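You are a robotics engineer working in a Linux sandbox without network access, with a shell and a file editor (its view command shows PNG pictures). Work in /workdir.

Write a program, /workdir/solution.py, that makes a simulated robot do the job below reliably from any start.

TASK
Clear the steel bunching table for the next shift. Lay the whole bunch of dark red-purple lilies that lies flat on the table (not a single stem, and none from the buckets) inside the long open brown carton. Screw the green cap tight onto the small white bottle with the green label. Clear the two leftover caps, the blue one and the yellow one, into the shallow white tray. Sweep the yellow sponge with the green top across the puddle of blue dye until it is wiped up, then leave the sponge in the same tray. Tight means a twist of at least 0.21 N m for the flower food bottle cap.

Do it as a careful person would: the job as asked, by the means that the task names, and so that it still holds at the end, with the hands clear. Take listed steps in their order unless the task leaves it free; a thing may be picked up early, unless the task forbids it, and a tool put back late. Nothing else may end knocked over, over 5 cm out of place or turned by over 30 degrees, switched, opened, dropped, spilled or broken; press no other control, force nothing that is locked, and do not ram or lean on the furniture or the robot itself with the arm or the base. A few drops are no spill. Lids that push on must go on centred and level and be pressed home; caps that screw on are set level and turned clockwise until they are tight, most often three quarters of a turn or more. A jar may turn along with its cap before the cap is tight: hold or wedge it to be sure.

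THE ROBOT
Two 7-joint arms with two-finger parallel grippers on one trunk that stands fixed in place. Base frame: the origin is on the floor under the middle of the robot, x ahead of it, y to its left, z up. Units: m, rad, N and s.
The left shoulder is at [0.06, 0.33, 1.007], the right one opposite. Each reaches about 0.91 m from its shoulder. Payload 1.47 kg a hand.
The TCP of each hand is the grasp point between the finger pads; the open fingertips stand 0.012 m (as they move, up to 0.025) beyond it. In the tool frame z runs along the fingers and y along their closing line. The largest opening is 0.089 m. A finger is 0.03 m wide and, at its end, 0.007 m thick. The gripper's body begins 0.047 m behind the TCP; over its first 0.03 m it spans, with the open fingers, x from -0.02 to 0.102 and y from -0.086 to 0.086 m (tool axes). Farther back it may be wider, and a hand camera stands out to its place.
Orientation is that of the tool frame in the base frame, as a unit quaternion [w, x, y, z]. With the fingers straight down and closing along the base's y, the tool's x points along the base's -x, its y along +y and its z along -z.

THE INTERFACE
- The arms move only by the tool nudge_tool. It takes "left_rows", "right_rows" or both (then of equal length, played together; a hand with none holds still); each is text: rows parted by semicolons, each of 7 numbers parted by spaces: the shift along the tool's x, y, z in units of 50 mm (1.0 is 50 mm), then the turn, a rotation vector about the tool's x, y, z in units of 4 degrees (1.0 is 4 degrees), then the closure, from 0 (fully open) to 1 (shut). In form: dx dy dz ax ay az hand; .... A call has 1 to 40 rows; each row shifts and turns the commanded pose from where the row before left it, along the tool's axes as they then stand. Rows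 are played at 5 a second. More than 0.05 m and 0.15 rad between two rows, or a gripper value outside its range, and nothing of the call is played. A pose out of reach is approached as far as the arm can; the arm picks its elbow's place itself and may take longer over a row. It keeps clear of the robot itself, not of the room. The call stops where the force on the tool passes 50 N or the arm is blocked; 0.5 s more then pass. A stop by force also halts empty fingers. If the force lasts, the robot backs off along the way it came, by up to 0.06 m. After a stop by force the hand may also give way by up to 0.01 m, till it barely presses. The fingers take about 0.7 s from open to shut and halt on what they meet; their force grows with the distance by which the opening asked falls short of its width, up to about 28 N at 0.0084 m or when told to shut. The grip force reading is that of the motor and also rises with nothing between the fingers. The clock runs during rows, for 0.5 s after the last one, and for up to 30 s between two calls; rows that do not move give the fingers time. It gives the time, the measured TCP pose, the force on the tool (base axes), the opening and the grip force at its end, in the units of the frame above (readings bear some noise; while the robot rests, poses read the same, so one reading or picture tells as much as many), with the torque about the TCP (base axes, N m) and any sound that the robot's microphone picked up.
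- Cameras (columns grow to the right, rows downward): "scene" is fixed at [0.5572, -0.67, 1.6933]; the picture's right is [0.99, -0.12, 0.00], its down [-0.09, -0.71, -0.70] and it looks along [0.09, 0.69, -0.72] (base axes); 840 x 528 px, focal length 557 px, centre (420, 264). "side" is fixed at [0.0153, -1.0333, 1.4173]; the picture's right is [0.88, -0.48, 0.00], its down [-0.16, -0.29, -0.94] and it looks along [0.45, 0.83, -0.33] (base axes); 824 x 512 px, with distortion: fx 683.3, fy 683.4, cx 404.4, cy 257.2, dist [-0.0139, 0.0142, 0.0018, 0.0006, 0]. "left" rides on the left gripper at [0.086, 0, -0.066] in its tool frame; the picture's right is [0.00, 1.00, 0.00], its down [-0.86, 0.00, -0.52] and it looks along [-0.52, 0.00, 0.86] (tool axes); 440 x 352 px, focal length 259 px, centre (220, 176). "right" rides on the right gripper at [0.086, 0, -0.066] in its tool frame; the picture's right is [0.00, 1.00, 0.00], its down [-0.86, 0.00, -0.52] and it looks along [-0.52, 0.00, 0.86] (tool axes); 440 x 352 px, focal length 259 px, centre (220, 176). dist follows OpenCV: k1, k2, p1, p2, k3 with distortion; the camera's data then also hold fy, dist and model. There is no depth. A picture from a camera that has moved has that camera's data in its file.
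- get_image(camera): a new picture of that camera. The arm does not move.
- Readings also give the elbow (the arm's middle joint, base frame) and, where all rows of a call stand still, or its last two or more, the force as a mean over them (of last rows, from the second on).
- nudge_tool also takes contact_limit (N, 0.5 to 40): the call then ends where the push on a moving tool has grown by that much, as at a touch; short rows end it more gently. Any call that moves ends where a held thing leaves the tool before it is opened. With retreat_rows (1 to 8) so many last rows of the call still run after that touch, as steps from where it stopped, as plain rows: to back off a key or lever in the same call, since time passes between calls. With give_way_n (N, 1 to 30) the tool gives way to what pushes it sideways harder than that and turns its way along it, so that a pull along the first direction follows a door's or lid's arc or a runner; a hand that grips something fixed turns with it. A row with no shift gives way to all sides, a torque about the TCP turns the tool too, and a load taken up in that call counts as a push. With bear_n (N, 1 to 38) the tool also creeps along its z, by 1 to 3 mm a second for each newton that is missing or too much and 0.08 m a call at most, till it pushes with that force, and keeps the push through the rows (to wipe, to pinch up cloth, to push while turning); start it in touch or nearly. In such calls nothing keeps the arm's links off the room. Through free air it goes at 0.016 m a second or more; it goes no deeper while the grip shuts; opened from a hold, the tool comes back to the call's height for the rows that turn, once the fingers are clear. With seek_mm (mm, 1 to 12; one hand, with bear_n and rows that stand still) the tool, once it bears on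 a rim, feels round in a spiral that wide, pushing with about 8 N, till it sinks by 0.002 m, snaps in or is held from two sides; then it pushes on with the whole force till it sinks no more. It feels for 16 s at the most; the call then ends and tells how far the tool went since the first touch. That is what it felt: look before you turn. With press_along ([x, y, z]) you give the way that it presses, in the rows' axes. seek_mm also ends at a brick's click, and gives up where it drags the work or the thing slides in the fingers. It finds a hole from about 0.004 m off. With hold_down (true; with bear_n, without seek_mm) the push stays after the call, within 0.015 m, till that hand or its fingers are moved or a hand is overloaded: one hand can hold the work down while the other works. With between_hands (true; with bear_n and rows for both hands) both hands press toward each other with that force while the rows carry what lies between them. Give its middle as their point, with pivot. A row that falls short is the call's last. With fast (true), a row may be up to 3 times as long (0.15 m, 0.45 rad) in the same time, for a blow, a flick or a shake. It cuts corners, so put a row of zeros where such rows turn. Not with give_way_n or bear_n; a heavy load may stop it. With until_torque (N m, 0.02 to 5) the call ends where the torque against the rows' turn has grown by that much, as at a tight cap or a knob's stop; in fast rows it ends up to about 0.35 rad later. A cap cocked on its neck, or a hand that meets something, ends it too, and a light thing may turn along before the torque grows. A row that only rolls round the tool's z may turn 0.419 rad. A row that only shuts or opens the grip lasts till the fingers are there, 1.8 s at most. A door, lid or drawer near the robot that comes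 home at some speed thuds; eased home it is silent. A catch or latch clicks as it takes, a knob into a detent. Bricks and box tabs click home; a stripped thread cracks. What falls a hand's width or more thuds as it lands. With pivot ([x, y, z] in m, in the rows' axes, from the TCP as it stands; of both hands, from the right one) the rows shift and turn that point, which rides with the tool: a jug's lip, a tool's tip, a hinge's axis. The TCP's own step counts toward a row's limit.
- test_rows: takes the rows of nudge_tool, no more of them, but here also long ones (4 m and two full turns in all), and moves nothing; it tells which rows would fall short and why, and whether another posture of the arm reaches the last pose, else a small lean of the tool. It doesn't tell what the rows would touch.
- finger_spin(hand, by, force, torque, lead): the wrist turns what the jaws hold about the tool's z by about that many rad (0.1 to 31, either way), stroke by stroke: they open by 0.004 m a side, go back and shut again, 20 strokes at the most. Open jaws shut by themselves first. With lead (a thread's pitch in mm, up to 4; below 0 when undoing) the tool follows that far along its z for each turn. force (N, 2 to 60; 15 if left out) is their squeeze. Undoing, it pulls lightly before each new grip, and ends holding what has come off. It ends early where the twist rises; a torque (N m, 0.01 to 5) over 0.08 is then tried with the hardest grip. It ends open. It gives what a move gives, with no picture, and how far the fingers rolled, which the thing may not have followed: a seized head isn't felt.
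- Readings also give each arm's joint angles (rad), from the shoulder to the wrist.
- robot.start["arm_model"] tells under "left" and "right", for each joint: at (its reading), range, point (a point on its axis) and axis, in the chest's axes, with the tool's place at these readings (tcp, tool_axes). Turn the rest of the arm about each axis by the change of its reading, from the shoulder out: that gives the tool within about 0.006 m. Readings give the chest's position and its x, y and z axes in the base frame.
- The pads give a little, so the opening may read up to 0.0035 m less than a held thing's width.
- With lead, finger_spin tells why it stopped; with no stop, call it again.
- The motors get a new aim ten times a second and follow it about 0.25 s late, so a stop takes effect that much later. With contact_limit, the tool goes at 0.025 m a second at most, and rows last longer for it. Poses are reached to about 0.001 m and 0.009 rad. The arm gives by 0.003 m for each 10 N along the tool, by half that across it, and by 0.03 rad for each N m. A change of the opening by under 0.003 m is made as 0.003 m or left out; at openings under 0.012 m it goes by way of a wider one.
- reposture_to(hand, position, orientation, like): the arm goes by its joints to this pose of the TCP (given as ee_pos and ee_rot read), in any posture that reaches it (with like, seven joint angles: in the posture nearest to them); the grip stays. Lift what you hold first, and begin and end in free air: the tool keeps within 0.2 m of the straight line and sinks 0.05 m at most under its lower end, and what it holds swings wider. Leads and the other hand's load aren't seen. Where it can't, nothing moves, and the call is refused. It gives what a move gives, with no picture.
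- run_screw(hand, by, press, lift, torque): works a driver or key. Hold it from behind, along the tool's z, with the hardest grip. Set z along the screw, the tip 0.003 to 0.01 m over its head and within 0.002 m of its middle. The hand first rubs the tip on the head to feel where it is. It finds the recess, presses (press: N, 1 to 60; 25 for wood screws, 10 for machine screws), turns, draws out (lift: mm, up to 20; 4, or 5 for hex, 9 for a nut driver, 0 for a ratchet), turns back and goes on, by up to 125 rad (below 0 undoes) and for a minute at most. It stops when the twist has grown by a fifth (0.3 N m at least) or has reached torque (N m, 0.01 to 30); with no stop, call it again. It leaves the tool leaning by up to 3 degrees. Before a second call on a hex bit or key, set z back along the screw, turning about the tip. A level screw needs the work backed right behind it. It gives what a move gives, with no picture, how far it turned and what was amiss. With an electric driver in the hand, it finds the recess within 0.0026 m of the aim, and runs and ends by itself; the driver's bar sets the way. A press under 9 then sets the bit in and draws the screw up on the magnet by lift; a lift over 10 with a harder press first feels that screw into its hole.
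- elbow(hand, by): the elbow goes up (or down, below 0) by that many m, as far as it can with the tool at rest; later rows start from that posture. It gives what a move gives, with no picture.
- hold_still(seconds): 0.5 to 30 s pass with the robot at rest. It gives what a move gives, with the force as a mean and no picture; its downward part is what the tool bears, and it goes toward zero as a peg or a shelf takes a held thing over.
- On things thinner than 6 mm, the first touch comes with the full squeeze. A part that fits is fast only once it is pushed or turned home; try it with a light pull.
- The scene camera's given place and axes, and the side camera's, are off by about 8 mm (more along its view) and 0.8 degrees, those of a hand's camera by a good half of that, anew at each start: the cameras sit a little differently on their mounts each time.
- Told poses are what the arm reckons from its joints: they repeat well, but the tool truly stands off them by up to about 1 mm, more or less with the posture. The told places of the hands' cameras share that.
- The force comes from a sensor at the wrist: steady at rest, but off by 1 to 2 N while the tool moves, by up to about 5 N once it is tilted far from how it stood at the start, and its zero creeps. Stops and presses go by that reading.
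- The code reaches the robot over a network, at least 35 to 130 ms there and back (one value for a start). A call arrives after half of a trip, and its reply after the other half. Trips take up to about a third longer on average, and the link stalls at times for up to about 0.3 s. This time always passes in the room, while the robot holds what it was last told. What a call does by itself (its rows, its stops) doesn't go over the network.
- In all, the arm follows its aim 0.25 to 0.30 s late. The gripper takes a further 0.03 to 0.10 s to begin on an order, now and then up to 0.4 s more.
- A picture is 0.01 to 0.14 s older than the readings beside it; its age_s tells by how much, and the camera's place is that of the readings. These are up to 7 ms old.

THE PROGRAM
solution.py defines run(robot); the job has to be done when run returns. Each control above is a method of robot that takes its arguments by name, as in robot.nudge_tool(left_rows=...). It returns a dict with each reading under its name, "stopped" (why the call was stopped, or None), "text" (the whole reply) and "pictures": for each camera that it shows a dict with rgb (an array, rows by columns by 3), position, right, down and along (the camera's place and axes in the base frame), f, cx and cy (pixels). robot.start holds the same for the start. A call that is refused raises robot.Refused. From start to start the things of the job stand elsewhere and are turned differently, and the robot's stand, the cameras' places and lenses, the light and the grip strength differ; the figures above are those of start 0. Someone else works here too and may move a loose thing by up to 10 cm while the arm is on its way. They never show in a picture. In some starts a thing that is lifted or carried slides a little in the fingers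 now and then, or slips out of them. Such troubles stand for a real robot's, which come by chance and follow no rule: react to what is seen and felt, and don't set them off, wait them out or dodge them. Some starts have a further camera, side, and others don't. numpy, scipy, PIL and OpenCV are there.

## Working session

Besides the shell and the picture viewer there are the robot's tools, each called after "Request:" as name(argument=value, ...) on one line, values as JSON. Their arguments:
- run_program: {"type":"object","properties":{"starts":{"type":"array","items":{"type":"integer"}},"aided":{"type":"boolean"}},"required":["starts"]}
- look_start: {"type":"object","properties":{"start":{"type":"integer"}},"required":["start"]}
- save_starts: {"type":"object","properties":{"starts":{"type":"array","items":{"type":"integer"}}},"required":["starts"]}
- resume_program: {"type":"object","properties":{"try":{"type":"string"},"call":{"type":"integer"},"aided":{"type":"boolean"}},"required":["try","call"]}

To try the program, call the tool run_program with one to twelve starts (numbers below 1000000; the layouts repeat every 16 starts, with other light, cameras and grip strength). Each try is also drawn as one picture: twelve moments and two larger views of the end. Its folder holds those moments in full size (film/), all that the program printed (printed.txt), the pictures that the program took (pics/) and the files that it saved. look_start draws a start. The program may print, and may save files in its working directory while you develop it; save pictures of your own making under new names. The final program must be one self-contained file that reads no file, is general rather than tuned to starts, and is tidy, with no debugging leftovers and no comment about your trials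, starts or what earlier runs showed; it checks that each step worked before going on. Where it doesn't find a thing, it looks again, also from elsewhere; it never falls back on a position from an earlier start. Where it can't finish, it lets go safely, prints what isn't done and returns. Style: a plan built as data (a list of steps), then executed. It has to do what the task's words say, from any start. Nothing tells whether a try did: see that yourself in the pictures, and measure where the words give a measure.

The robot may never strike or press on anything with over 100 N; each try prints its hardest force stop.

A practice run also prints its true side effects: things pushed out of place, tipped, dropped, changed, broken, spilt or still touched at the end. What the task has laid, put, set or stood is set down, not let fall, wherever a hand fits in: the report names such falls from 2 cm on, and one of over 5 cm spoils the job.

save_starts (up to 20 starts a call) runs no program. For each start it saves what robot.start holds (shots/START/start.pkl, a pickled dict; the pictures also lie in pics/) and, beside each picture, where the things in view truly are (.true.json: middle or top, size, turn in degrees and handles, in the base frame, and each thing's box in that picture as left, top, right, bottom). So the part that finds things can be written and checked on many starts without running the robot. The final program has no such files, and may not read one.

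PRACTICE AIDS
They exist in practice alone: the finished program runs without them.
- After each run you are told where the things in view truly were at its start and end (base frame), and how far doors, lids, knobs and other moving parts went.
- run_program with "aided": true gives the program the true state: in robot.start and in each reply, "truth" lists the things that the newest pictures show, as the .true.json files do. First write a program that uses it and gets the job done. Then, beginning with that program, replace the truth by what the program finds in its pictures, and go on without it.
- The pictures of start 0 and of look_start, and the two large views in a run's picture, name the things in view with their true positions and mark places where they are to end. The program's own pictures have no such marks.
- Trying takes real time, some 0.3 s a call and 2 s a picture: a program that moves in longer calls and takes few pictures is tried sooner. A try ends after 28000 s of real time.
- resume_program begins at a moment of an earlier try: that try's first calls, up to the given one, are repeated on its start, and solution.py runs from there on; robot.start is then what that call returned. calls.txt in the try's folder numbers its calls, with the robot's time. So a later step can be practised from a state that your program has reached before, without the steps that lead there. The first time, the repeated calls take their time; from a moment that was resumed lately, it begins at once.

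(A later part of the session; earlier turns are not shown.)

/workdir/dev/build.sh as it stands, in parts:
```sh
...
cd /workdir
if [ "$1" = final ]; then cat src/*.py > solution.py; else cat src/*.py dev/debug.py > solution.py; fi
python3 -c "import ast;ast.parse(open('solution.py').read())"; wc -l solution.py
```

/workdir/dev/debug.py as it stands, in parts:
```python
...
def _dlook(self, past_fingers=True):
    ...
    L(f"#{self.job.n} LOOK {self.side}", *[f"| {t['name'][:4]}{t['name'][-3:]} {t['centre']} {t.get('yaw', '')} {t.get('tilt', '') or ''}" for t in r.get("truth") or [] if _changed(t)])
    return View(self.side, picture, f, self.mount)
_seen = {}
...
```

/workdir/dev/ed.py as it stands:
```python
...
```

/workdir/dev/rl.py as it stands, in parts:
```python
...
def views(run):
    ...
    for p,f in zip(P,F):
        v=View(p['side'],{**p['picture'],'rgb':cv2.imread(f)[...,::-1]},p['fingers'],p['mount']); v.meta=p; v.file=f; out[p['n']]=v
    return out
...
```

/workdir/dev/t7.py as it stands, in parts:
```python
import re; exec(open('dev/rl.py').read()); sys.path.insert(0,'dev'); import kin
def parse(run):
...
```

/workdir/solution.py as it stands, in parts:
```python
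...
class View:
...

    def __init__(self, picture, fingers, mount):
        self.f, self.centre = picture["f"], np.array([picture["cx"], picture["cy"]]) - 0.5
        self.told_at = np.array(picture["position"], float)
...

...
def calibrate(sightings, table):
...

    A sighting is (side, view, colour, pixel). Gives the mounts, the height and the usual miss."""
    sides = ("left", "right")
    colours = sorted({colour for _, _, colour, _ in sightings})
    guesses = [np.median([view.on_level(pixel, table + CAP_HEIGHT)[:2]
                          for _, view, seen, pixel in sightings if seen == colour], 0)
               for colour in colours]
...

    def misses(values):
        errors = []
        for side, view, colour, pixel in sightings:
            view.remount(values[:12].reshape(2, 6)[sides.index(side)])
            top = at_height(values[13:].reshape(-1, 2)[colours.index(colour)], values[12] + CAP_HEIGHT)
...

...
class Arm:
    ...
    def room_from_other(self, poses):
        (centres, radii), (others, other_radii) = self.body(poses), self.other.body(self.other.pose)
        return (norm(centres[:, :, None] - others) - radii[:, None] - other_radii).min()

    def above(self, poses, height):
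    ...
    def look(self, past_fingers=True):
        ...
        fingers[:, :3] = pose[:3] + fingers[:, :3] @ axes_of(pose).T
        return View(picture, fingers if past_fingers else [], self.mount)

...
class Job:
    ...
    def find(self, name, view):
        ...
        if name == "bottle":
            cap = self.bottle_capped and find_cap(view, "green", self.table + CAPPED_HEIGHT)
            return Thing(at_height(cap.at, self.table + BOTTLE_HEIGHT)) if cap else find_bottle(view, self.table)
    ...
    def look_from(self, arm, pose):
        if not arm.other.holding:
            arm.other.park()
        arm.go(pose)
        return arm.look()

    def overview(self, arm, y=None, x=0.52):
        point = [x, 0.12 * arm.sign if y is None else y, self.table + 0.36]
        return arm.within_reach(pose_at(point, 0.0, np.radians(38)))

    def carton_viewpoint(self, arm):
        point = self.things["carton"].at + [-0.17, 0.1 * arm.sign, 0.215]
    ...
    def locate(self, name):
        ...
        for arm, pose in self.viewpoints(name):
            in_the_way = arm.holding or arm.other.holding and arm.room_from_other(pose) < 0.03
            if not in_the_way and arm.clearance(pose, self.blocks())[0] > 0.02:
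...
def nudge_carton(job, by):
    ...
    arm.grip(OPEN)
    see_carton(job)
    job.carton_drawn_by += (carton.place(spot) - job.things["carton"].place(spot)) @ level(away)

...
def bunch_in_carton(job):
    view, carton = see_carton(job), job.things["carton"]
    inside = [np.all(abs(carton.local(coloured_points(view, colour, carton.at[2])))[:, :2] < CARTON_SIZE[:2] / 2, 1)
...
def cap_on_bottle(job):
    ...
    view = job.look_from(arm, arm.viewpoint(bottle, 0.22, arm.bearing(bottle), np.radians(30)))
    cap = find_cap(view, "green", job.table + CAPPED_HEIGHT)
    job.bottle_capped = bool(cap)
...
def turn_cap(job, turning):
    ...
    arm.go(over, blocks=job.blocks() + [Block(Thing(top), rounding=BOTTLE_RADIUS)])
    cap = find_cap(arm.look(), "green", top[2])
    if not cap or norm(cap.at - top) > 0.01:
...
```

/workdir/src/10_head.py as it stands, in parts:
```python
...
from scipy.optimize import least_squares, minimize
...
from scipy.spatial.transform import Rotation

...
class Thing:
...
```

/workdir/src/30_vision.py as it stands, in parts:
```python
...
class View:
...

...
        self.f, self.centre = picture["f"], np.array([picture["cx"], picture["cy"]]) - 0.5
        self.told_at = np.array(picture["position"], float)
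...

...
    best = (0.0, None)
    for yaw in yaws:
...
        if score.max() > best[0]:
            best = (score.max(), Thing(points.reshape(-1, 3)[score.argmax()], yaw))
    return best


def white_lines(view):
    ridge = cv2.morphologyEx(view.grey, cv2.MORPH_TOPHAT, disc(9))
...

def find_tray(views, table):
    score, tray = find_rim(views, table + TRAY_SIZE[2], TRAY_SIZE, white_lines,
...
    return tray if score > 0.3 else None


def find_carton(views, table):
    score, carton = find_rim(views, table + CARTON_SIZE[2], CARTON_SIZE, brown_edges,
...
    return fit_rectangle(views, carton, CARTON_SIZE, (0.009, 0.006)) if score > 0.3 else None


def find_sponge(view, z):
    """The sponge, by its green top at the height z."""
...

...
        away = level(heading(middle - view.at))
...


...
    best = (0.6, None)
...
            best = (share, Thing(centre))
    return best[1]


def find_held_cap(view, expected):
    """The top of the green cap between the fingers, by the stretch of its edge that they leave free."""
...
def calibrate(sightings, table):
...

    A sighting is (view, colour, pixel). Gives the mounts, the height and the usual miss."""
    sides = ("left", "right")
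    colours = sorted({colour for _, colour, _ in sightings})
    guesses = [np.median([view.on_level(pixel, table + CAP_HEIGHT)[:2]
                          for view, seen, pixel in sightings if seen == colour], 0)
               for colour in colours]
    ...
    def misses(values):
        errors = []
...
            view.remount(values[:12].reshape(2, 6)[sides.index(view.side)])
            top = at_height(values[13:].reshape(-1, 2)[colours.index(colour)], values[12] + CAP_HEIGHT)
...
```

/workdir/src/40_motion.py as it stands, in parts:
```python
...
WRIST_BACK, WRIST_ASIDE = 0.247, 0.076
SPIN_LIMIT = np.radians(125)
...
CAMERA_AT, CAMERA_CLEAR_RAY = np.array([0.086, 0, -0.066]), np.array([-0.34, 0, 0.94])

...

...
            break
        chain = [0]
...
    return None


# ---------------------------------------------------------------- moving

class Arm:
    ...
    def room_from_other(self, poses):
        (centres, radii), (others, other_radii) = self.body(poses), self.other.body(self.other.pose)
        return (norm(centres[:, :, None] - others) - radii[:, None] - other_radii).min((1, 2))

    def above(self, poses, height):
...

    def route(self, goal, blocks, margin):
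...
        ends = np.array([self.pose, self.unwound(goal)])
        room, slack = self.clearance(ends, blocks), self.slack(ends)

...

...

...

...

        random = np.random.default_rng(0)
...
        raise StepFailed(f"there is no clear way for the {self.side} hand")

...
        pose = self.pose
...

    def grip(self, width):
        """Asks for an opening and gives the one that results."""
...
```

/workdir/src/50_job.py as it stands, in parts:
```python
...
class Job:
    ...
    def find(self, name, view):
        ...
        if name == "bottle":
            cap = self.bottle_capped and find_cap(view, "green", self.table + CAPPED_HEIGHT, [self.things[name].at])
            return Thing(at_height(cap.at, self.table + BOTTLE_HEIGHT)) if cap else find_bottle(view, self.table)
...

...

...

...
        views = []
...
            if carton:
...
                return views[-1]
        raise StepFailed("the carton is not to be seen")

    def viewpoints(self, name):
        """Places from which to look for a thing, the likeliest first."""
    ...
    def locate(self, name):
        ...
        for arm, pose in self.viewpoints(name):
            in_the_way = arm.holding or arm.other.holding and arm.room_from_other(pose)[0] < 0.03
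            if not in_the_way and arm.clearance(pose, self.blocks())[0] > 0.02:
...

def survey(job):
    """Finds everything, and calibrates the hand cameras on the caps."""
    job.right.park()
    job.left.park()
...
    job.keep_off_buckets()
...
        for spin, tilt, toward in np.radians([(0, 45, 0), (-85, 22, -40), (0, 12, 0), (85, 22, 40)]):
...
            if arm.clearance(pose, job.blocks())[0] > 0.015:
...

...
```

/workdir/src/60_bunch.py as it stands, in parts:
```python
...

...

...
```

```bash
cd /workdir; python3 - <<'E'
def sub(p,a,b,new):
    s=open(p).read(); i=s.index(a); j=s.index(b,i); open(p,'w').write(s[:i]+new+s[j:])
def rep(p,a,b):
    s=open(p).read(); assert a in s,(p,a); open(p,'w').write(s.replace(a,b))
open('dev/ed.py','w').write('''def sub(p,a,b,new):
    s=open(p).read(); i=s.index(a); j=s.index(b,i) if b else len(s); open(p,'w').write(s[:i]+new+s[j:])
def rep(p,a,b):
    s=open(p).read(); assert a in s,(p,a); open(p,'w').write(s.replace(a,b))
H,V,M,J,B,C,W,P=['/workdir/src/'+n+'.py' for n in '10_head 30_vision 40_motion 50_job 60_bunch 70_caps 80_wipe 90_plan'.split()]
''')
exec(open('dev/ed.py').read())
rep(H,"from scipy.spatial.transform","from scipy.sparse.csgraph import dijkstra\nfrom scipy.spatial.transform")
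rep(M,'''# ---------------------------------------------------------------- moving
''','''def cheapest_chain(costs, is_free):
    """The cheapest chain of nodes from the first to the last over free links, or None."""
    checked, last = set(), len(costs) - 1
    for _ in range(500):
        totals, onward = dijkstra(costs, indices=last, return_predecessors=True)
        if np.isinf(totals[0]):
            break
        chain = [0]
        while chain[-1] != last:
            chain.append(onward[chain[-1]])
        links = set(zip(chain, chain[1:])) - checked
        blocked = [link for link in links if not is_free(*link)]
        if not blocked:
            return chain
        checked |= links
        for a, b in blocked:
            costs[a, b] = costs[b, a] = np.inf
    return None


# ---------------------------------------------------------------- moving
''')
rep(M,"- radii[:, None] - other_radii).min()\n","- radii[:, None] - other_radii).min((1, 2))\n")
sub(M,'    def route(self, goal','    def grip(self','''    def route(self, goal, blocks, margin):
        """A short path to the goal that keeps the margin, but for near its ends; loads travel low."""
        ends = np.array([self.pose, self.unwound(goal)])
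        room, slack = self.clearance(ends, blocks), self.slack(ends)

        def eased(poses, wanted, at_ends, rate):
            return np.minimum(wanted, (at_ends + rate * travel(poses[:, None] - ends)).min(1))

        def free(poses):
            return ((self.clearance(poses, blocks) > eased(poses, margin, room, 0.2) - 0.002)
                    & (abs(poses[:, 3] - self.bearing(poses)) < np.pi - 0.1) & (self.room_from_other(poses) > 0.01))

        def leg(start, end):
            path = path_through([start, end], 0.018 if self.holding else 0.028)
            return self.within_reach(path, eased(path, 0.015, slack, 0.1))

        def chain_of(nodes, power):
            change = nodes[:, None] - nodes
            height = (nodes[:, None, 2] + nodes[:, 2]) / 2 - ends[:, 2].min()
            costs = (norm(change[..., :3]) + 0.1 * norm(change[..., 3:]) + 0.01) ** power
            chain = cheapest_chain(costs * (1 + 12 * bool(self.holding) * height),
                                   lambda a, b: free(leg(nodes[a], nodes[b])).all())
            return chain and nodes[chain]

        random = np.random.default_rng(0)
        for count in ((300, 900) if self.holding else (0, 300, 900)) if room[1] > -0.002 else ():
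            shares = random.uniform(-0.3, 1.3, (count, 3)).clip(0, 1)[:, [0, 0, 1, 2, 2, 2]]
            detours = random.normal(size=(count, 6)) * random.uniform(-0.2, 1, (count, 1)).clip(0)
            nodes = ends[0] + shares * (ends[1] - ends[0]) + detours * [0.1, 0.1, 0, 0.5, 0.1, 0.1]
            nodes = self.within_reach(shifted(nodes, 0.25 * random.uniform(0, 1, (count, 1)) ** 2 * UP), 0.01)
            nodes = np.vstack([ends[0], nodes, ends[1]])
            nodes = chain_of(nodes[np.r_[True, free(nodes)[1:-1], True]], 1.5)
            if nodes is not None:
                nodes = chain_of(nodes, 1.0)
                return np.concatenate([leg(start, end) for start, end in zip(nodes, nodes[1:])])
        raise StepFailed(f"there is no clear way for the {self.side} hand")

    def askew(self):
        """How far the first joint is turned away from the direction in which the arm reaches."""
        pose = self.pose
        return abs(self.read("joint angles")[0] + self.bearing((self.wrist(pose) + pose[:3]) / 2))

    def go(self, goal, margin=0.02, blocks=None):
        """Goes to a pose in free air, round whatever is in the way.

        An elbow that has sagged to one side is raised, or the first joint would run into its end."""
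        if travel(self.unwound(goal) - self.pose) > 0.003:
            path = self.route(goal, blocks or self.job.blocks(), margin)
            for part in np.array_split(path, len(path) // 14 + 1):
                if self.askew() > 0.5:
                    self.job.call("elbow", hand=self.side, by=0.2)
                self.move(*part, step=0.035)

    def park(self):
        if not self.holding and travel(self.rest - self.pose) > 0.02:
            self.go(self.rest, margin=0.03)
            if self.askew() > 1.7:
                self.job.call("reposture_to", hand=self.side, position=self.read("ee_pos").tolist(),
                              orientation=self.read("ee_rot").tolist(), like=REST_POSTURE)

''')
rep(M,"SPIN_LIMIT = np.radians(125)\n","SPIN_LIMIT = np.radians(125)\nREST_POSTURE = [0.0, -0.8, 0.0, 2.2, 0.0, 1.1, 0.0]\n")
rep(J,"arm.room_from_other(pose) < 0.03","arm.room_from_other(pose)[0] < 0.03")
rep(J,'''        if not arm.other.holding:
            arm.other.park()
''','''        arm.other.park()
''')
sub(J,'    def carton_viewpoint','    def viewpoints','''    def over_carton(self, arm, y):
        return arm.within_reach(pose_at([0.7, y + 0.1 * arm.sign, self.table + 0.34], 0.0, np.radians(42)))

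    def see_carton(self, y=None):
        """Finds the carton from above, beginning where its middle is thought to be; gives the picture."""
        y = self.things["carton"].at[1] if y is None else y
        views = []
        for arm, aside in ((self.left, 0.0), (self.left, -0.1), (self.right, 0.0)):
            views.append(self.look_from(arm, self.over_carton(arm, y + aside)))
            carton = find_carton(views, self.table)
            if carton:
                self.things["carton"] = carton
                return views[-1]
        raise StepFailed("the carton is not to be seen")

''')
sub(J,'def survey(job):',None,'''def survey(job):
    """Finds everything, and calibrates the hand cameras on the caps."""
    job.right.park()
    job.left.park()
    views = [job.right.look(), job.left.look(), job.look_from(job.left, job.overview(job.left, 0.0))]
    job.note(views[-1])
    cardboard = coloured_points(views[-1], "brown", job.table + CARTON_SIZE[2])
    carton_views = [job.see_carton(np.median(cardboard[:, 1]) if len(cardboard) else 0.0)]
    job.keep_off_buckets()
    caps = np.mean([job.things[name].at for name in CAPS if name in job.things] or [job.locate(CAPS[0]).at], 0)
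    for arm in (job.left, job.right):
        ahead = arm.bearing(caps)
        for spin, tilt, toward in np.radians([(0, 45, 0), (-85, 22, -40), (0, 12, 0), (85, 22, 40)]):
            pose = arm.viewpoint(caps, 0.3, ahead + arm.sign * spin, tilt, ahead + arm.sign * toward)
            if arm.clearance(pose, job.blocks())[0] > 0.015:
                views.append(job.look_from(arm, pose))
    carton_views.append(job.look_from(job.right, job.over_carton(job.right, job.things["carton"].at[1])))
    views += carton_views + [job.look_from(job.right, job.overview(job.right, -0.12))]

    sightings = [(view, colour, view.pixel(cap.at)) for view, colour in product(views, ("green", "blue", "yellow"))
                 if (cap := find_cap(view, colour, job.table + CAP_HEIGHT))]
    mounts, table, miss = calibrate(sightings, job.table)
    if len(sightings) < 12 or miss > 0.8:
        raise StepFailed("the pictures of the caps do not agree")
    job.table, job.left.mount, job.right.mount = table, mounts["left"], mounts["right"]
    for view in views:
        view.remount(mounts[view.side])
        job.note(view, SMALL_THINGS + ("bunch",))
    job.things["carton"] = find_carton(carton_views, job.table) or job.things["carton"]
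    job.keep_off_buckets()

''')
rep(J,'''    def overview(self, arm, y=None, x=0.52):
        point = [x, 0.12 * arm.sign if y is None else y, self.table + 0.36]
        return arm.within_reach(pose_at(point, 0.0, np.radians(38)))
''','''    def overview(self, arm, y, x=0.52):
        return arm.within_reach(pose_at([x, y, self.table + 0.36], 0.0, np.radians(38)))
''')
sub(B,'def see_carton','def nudge_carton','')
rep(B,"    see_carton(job)\n","    job.see_carton()\n")
rep(B,"view, carton = see_carton(job),","view, carton = job.see_carton(),")
rep(V,"    def __init__(self, picture, fingers, mount):\n","    def __init__(self, side, picture, fingers, mount):\n        self.side = side\n")
rep(M,"View(picture,","View(self.side, picture,")
rep('dev/debug.py',"View(picture,","View(self.side, picture,")
rep('dev/rl.py',"View({","View(p['side'],{")
rep(V,"A sighting is (side, view, colour, pixel)","A sighting is (view, colour, pixel)")
rep(V,"for _, _, colour, _ in sightings","for _, colour, _ in sightings")
rep(V,"for _, view, seen, pixel in","for view, seen, pixel in")
rep(V,"for side, view, colour, pixel in sightings:","for view, colour, pixel in sightings:")
rep(V,"sides.index(side)","sides.index(view.side)")
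sub(V,'def find_rim','def white_lines','''def find_rim(views, z, size, edges, lining, yaws):
    """The rectangle at the height z with the most edges along it and lining inside, and its score."""
    points, edge_chart = level_map(views, z, edges, 0.0015)
    points, edge_chart = points[::2, ::2], cv2.GaussianBlur(edge_chart, (0, 0), 1)[::2, ::2]
    lining_chart = level_map(views, z, lining, 0.0015)[1][::2, ::2]
    corners = np.array([(1, 1, 0), (-1, 1, 0), (-1, -1, 0), (1, -1, 0)]) / 2
    best = (0.0, None)
    for yaw in yaws:
        score = outline_score(edge_chart, corners * (size - WALL) @ turn(yaw * UP).T, 0.003)
        score *= outline_score(lining_chart, corners * (size - 0.03) @ turn(yaw * UP).T, 0.003) > 0.6
        if score.max() > best[0]:
            best = (score.max(), Thing(points.reshape(-1, 3)[score.argmax()], yaw))
    return best


''')
sub(V,'def find_tray','def find_sponge','''def find_tray(views, table):
    score, tray = find_rim(views, table + TRAY_SIZE[2], TRAY_SIZE, white_lines,
                           lambda view: view.hsv[..., 1] < 60, angles(-90, 88, 2))
    return tray if score > 0.3 else None


def find_carton(views, table):
    score, carton = find_rim(views, table + CARTON_SIZE[2], CARTON_SIZE, brown_edges,
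                             lambda view: view.mask("brown"), angles(50, 130, 1))
    return fit_rectangle(views, carton, CARTON_SIZE, (0.009, 0.006)) if score > 0.3 else None


''')
sub(V,'def find_cap','def find_held_cap','''def round_patches(view, colour, z):
    """Guesses for the middle of a cap's top: the far ends of patches that are as wide as a cap."""
    cell = 0.002
    points, chart = level_map([view], z, lambda v: cv2.morphologyEx(v.mask(colour), cv2.MORPH_CLOSE, disc(5)), cell)
    depth = cell * cv2.distanceTransform(np.uint8(chart > 0.5), cv2.DIST_L2, cv2.DIST_MASK_PRECISE)
    peaks = (depth >= cv2.dilate(depth, disc(9))) & (abs(depth - CAP_RADIUS) < 0.005)
    steps = np.arange(0, 0.04, 0.0005)
    for column, row in cv2.connectedComponentsWithStats(np.uint8(peaks))[3][1:].astype(int):
        middle = points[row, column]
        away = level(heading(middle - view.at))
        inside = view.sample(view.mask(colour), (middle + steps[:, None] * away)[None])[0] > 0.5
        yield middle + away * (steps[np.argmin(inside | (steps < 0.014))] - CAP_RADIUS)


def find_cap(view, colour, z, expected=()):
    """A cap that lies flat with its top at about the height z."""
    best = (0.6, None)
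    guesses = [at_height(point, z) for point in expected] + list(round_patches(view, colour, z))
    for guess, image in product(guesses, (None, 255 - view.hsv[..., 1])):
        centre, radius, share = fit_circle(view, guess, CAP_RADIUS, image, arc=1.75)
        filled = view.sample(view.mask(colour), (centre + 0.8 * CAP_RADIUS * level(angles(0, 345, 15)))[None]).mean()
        share *= 1 if image is None else 0.8
        if abs(radius - CAP_RADIUS) < 0.003 and filled > 0.7 and share > best[0]:
            best = (share, Thing(centre))
    return best[1]


''')
rep(J,'''find_cap(view, "green", self.table + CAPPED_HEIGHT)''','''find_cap(view, "green", self.table + CAPPED_HEIGHT, [self.things[name].at])''')
rep(C,'''find_cap(view, "green", job.table + CAPPED_HEIGHT)''','''find_cap(view, "green", job.table + CAPPED_HEIGHT, [bottle])''')
rep(C,'''find_cap(arm.look(), "green", top[2])''','''find_cap(arm.look(), "green", top[2], [top])''')
E
cat > dev/vt.py <<'E'
"""check cap detection against truth in aided runs"""
exec(open('dev/rl.py').read().split("if __name__")[0])
from multiprocessing import Pool
N={'green':'flower food bottle cap','blue':'blue dye bottle cap','yellow':'buffer bottle cap'}
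def one(r):
    V=views(r); out=[]; E=[]
    for n,v in V.items():
        T={t['name']:t for t in v.meta['truth']}
        if not v.meta['mount'].any() or len(v.meta['fingers'])==0: continue
        for c,name in N.items():
            t=T.get(name); top=t and np.array(t['centre'])+[0,0,.008]
            for z in [v.meta['table']+.016]+[v.meta['table']+.174]*(c=='green'):
                f=find_cap(v,c,z); should=t and abs(top[2]-z)<.008
                if f and should: E.append(norm((f.at-top)[:2]))
                if f and t and (not should or E[-1]>.004): out.append(('FALSE',n,c,f.at.round(3).tolist()))
                if not f and should and v.shows(top+.028*level(angles(0,330,30))).all(): out.append(('miss',n,c))
    return r,len(E),np.round(np.percentile(E,[50,95])*1000,1),out
if __name__=='__main__':
    for x in Pool(4).map(one,sorted(sum([glob.glob('runs/'+a+'*') for a in sys.argv[1:]],[]))): print(*x)
E
nproc; time python3 dev/vt.py 007 008
cat > dev/t6.py <<'E'
exec(open('dev/rl.py').read())
for r in sorted(glob.glob('runs/008*')):
    V=views(r); print(r,[(n,v.meta['pose'][:2].round(2).tolist(),(c.at[:2].round(3).tolist() if (c:=find_carton([v],.86)) else None)) for n,v in V.items() if abs(v.meta['pose'][4]-.733)<.02 and abs(v.meta['pose'][3])<.05])
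E
python3 dev/t6.py
```

```text
2
runs/007_start0 57 [0.8 1.8] []
runs/008_start0 77 [0.8 1.7] [('miss', 102, 'yellow'), ('miss', 119, 'yellow'), ('miss', 182, 'yellow')]
runs/008_start11 119 [0.5 1.6] [('miss', 95, 'yellow'), ('miss', 97, 'yellow'), ('miss', 106, 'yellow'), ('miss', 117, 'yellow'), ('miss', 119, 'yellow'), ('miss', 128, 'yellow'), ('miss', 130, 'yellow'), ('miss', 144, 'yellow'), ('miss', 146, 'yellow'), ('miss', 155, 'yellow'), ('miss', 166, 'yellow'), ('miss', 168, 'yellow'), ('miss', 177, 'yellow'), ('miss', 179, 'yellow'), ('miss', 193, 'yellow'), ('miss', 195, 'yellow'), ('miss', 204, 'yellow'), ('miss', 206, 'yellow'), ('miss', 215, 'yellow'), ('miss', 217, 'yellow'), ('miss', 226, 'yellow'), ('miss', 228, 'yellow'), ('miss', 256, 'yellow')]
runs/008_start12 40 [0.9 1.3] [('miss', 108, 'blue'), ('miss', 124, 'blue')]
runs/008_start4 82 [1.5 2.1] [('miss', 73, 'blue'), ('miss', 73, 'yellow'), ('miss', 75, 'blue'), ('miss', 75, 'yellow')]
runs/008_start0 [(8, [0.62, -0.05], [0.849, 0.007]), (21, [0.62, 0.15], [0.848, -0.001]), (46, [0.68, 0.1], [0.849, -0.001])]
runs/008_start11 [(24, [0.51, -0.24], None), (37, [0.51, -0.04], None), (49, [0.73, 0.01], [0.875, -0.094]), (66, [0.71, 0.01], [0.875, -0.094]), (74, [0.7, 0.01], [0.904, -0.094])]
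runs/008_start12 [(24, [0.68, -0.16], [0.848, -0.057]), (37, [0.68, 0.04], [0.846, -0.046])]
runs/008_start4 [(8, [0.46, -0.16], None), (21, [0.46, 0.04], None)]
real	0m17.675s
user	0m27.584s
sys	0m5.941s
```

```bash
cd /workdir && ls -la . src dev && cat dev/build.sh && wc -l src/*.py
```

```text
.:
total 112
drwxr-xr-x  9 agent agent  4096 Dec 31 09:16 .
drwxr-xr-x 22 root  root   4096 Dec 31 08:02 ..
drwxr-xr-x  2 agent agent  4096 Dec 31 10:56 dev
drwxr-xr-x  2 agent agent  4096 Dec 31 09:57 out
drwxr-xr-x  2 agent agent  4096 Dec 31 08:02 pics
drwxr-xr-x 24 agent agent  4096 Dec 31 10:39 runs
drwxr-xr-x 22 agent agent  4096 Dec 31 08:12 shots
-rw-r--r--  1 agent agent 71191 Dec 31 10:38 solution.py
drwxr-xr-x  2 agent agent  4096 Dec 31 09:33 src
drwxr-xr-x  3 agent agent  4096 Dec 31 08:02 start0

dev:
total 108
drwxr-xr-x 2 agent agent 4096 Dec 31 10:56 .
drwxr-xr-x 9 agent agent 4096 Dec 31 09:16 ..
-rw-r--r-- 1 agent agent 2790 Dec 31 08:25 base0.py
-rwxr-xr-x 1 agent agent  208 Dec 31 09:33 build.sh
-rw-r--r-- 1 agent agent 3248 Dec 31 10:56 debug.py
-rw-r--r-- 1 agent agent 1998 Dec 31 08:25 e1.py
-rw-r--r-- 1 agent agent 4033 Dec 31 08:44 e2.py
-rw-r--r-- 1 agent agent 1029 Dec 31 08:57 e3.py
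-rw-r--r-- 1 agent agent 1126 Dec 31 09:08 e4.py
-rw-r--r-- 1 agent agent  879 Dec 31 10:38 e5.py
-rw-r--r-- 1 agent agent  346 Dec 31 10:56 ed.py
-rw-r--r-- 1 agent agent 1826 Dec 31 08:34 grip_geom.py
-rw-r--r-- 1 agent agent 1737 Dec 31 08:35 kin.py
-rwxr-xr-x 1 agent agent  219 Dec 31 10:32 lg.sh
-rw-r--r-- 1 agent agent  834 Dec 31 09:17 load.py
-rw-r--r-- 1 agent agent  736 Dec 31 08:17 mont.py
-rw-r--r-- 1 agent agent 1242 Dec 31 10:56 rl.py
-rw-r--r-- 1 agent agent  521 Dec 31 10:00 sum.py
-rw-r--r-- 1 agent agent 1162 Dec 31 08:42 t1.py
-rw-r--r-- 1 agent agent 1253 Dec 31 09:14 t2.py
-rw-r--r-- 1 agent agent 1512 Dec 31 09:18 t3.py
-rw-r--r-- 1 agent agent  984 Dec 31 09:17 t4.py
-rw-r--r-- 1 agent agent  676 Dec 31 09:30 t5.py
-rw-r--r-- 1 agent agent  295 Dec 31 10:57 t6.py
-rw-r--r-- 1 agent agent  676 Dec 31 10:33 t7.py
-rw-r--r-- 1 agent agent  647 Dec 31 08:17 tab.py
-rw-r--r-- 1 agent agent 1163 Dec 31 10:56 vt.py

src:
total 92
drwxr-xr-x 2 agent agent  4096 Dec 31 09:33 .
drwxr-xr-x 9 agent agent  4096 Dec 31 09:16 ..
-rw-r--r-- 1 agent agent  4525 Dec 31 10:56 10_head.py
-rw-r--r-- 1 agent agent 17440 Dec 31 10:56 30_vision.py
-rw-r--r-- 1 agent agent 14686 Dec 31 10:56 40_motion.py
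-rw-r--r-- 1 agent agent  8612 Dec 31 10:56 50_job.py
-rw-r--r-- 1 agent agent  7059 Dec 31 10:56 60_bunch.py
-rw-r--r-- 1 agent agent 12085 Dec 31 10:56 70_caps.py
-rw-r--r-- 1 agent agent  3311 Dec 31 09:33 80_wipe.py
-rw-r--r-- 1 agent agent  2468 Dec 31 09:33 90_plan.py
#!/bin/bash
cd /workdir
if [ "$1" = final ]; then cat src/*.py > solution.py; else cat src/*.py dev/debug.py > solution.py; fi
python3 -c "import ast;ast.parse(open('solution.py').read())"; wc -l solution.py
  138 src/10_head.py
  347 src/30_vision.py
  305 src/40_motion.py
  171 src/50_job.py
  165 src/60_bunch.py
  271 src/70_caps.py
   76 src/80_wipe.py
   70 src/90_plan.py
 1543 total
```

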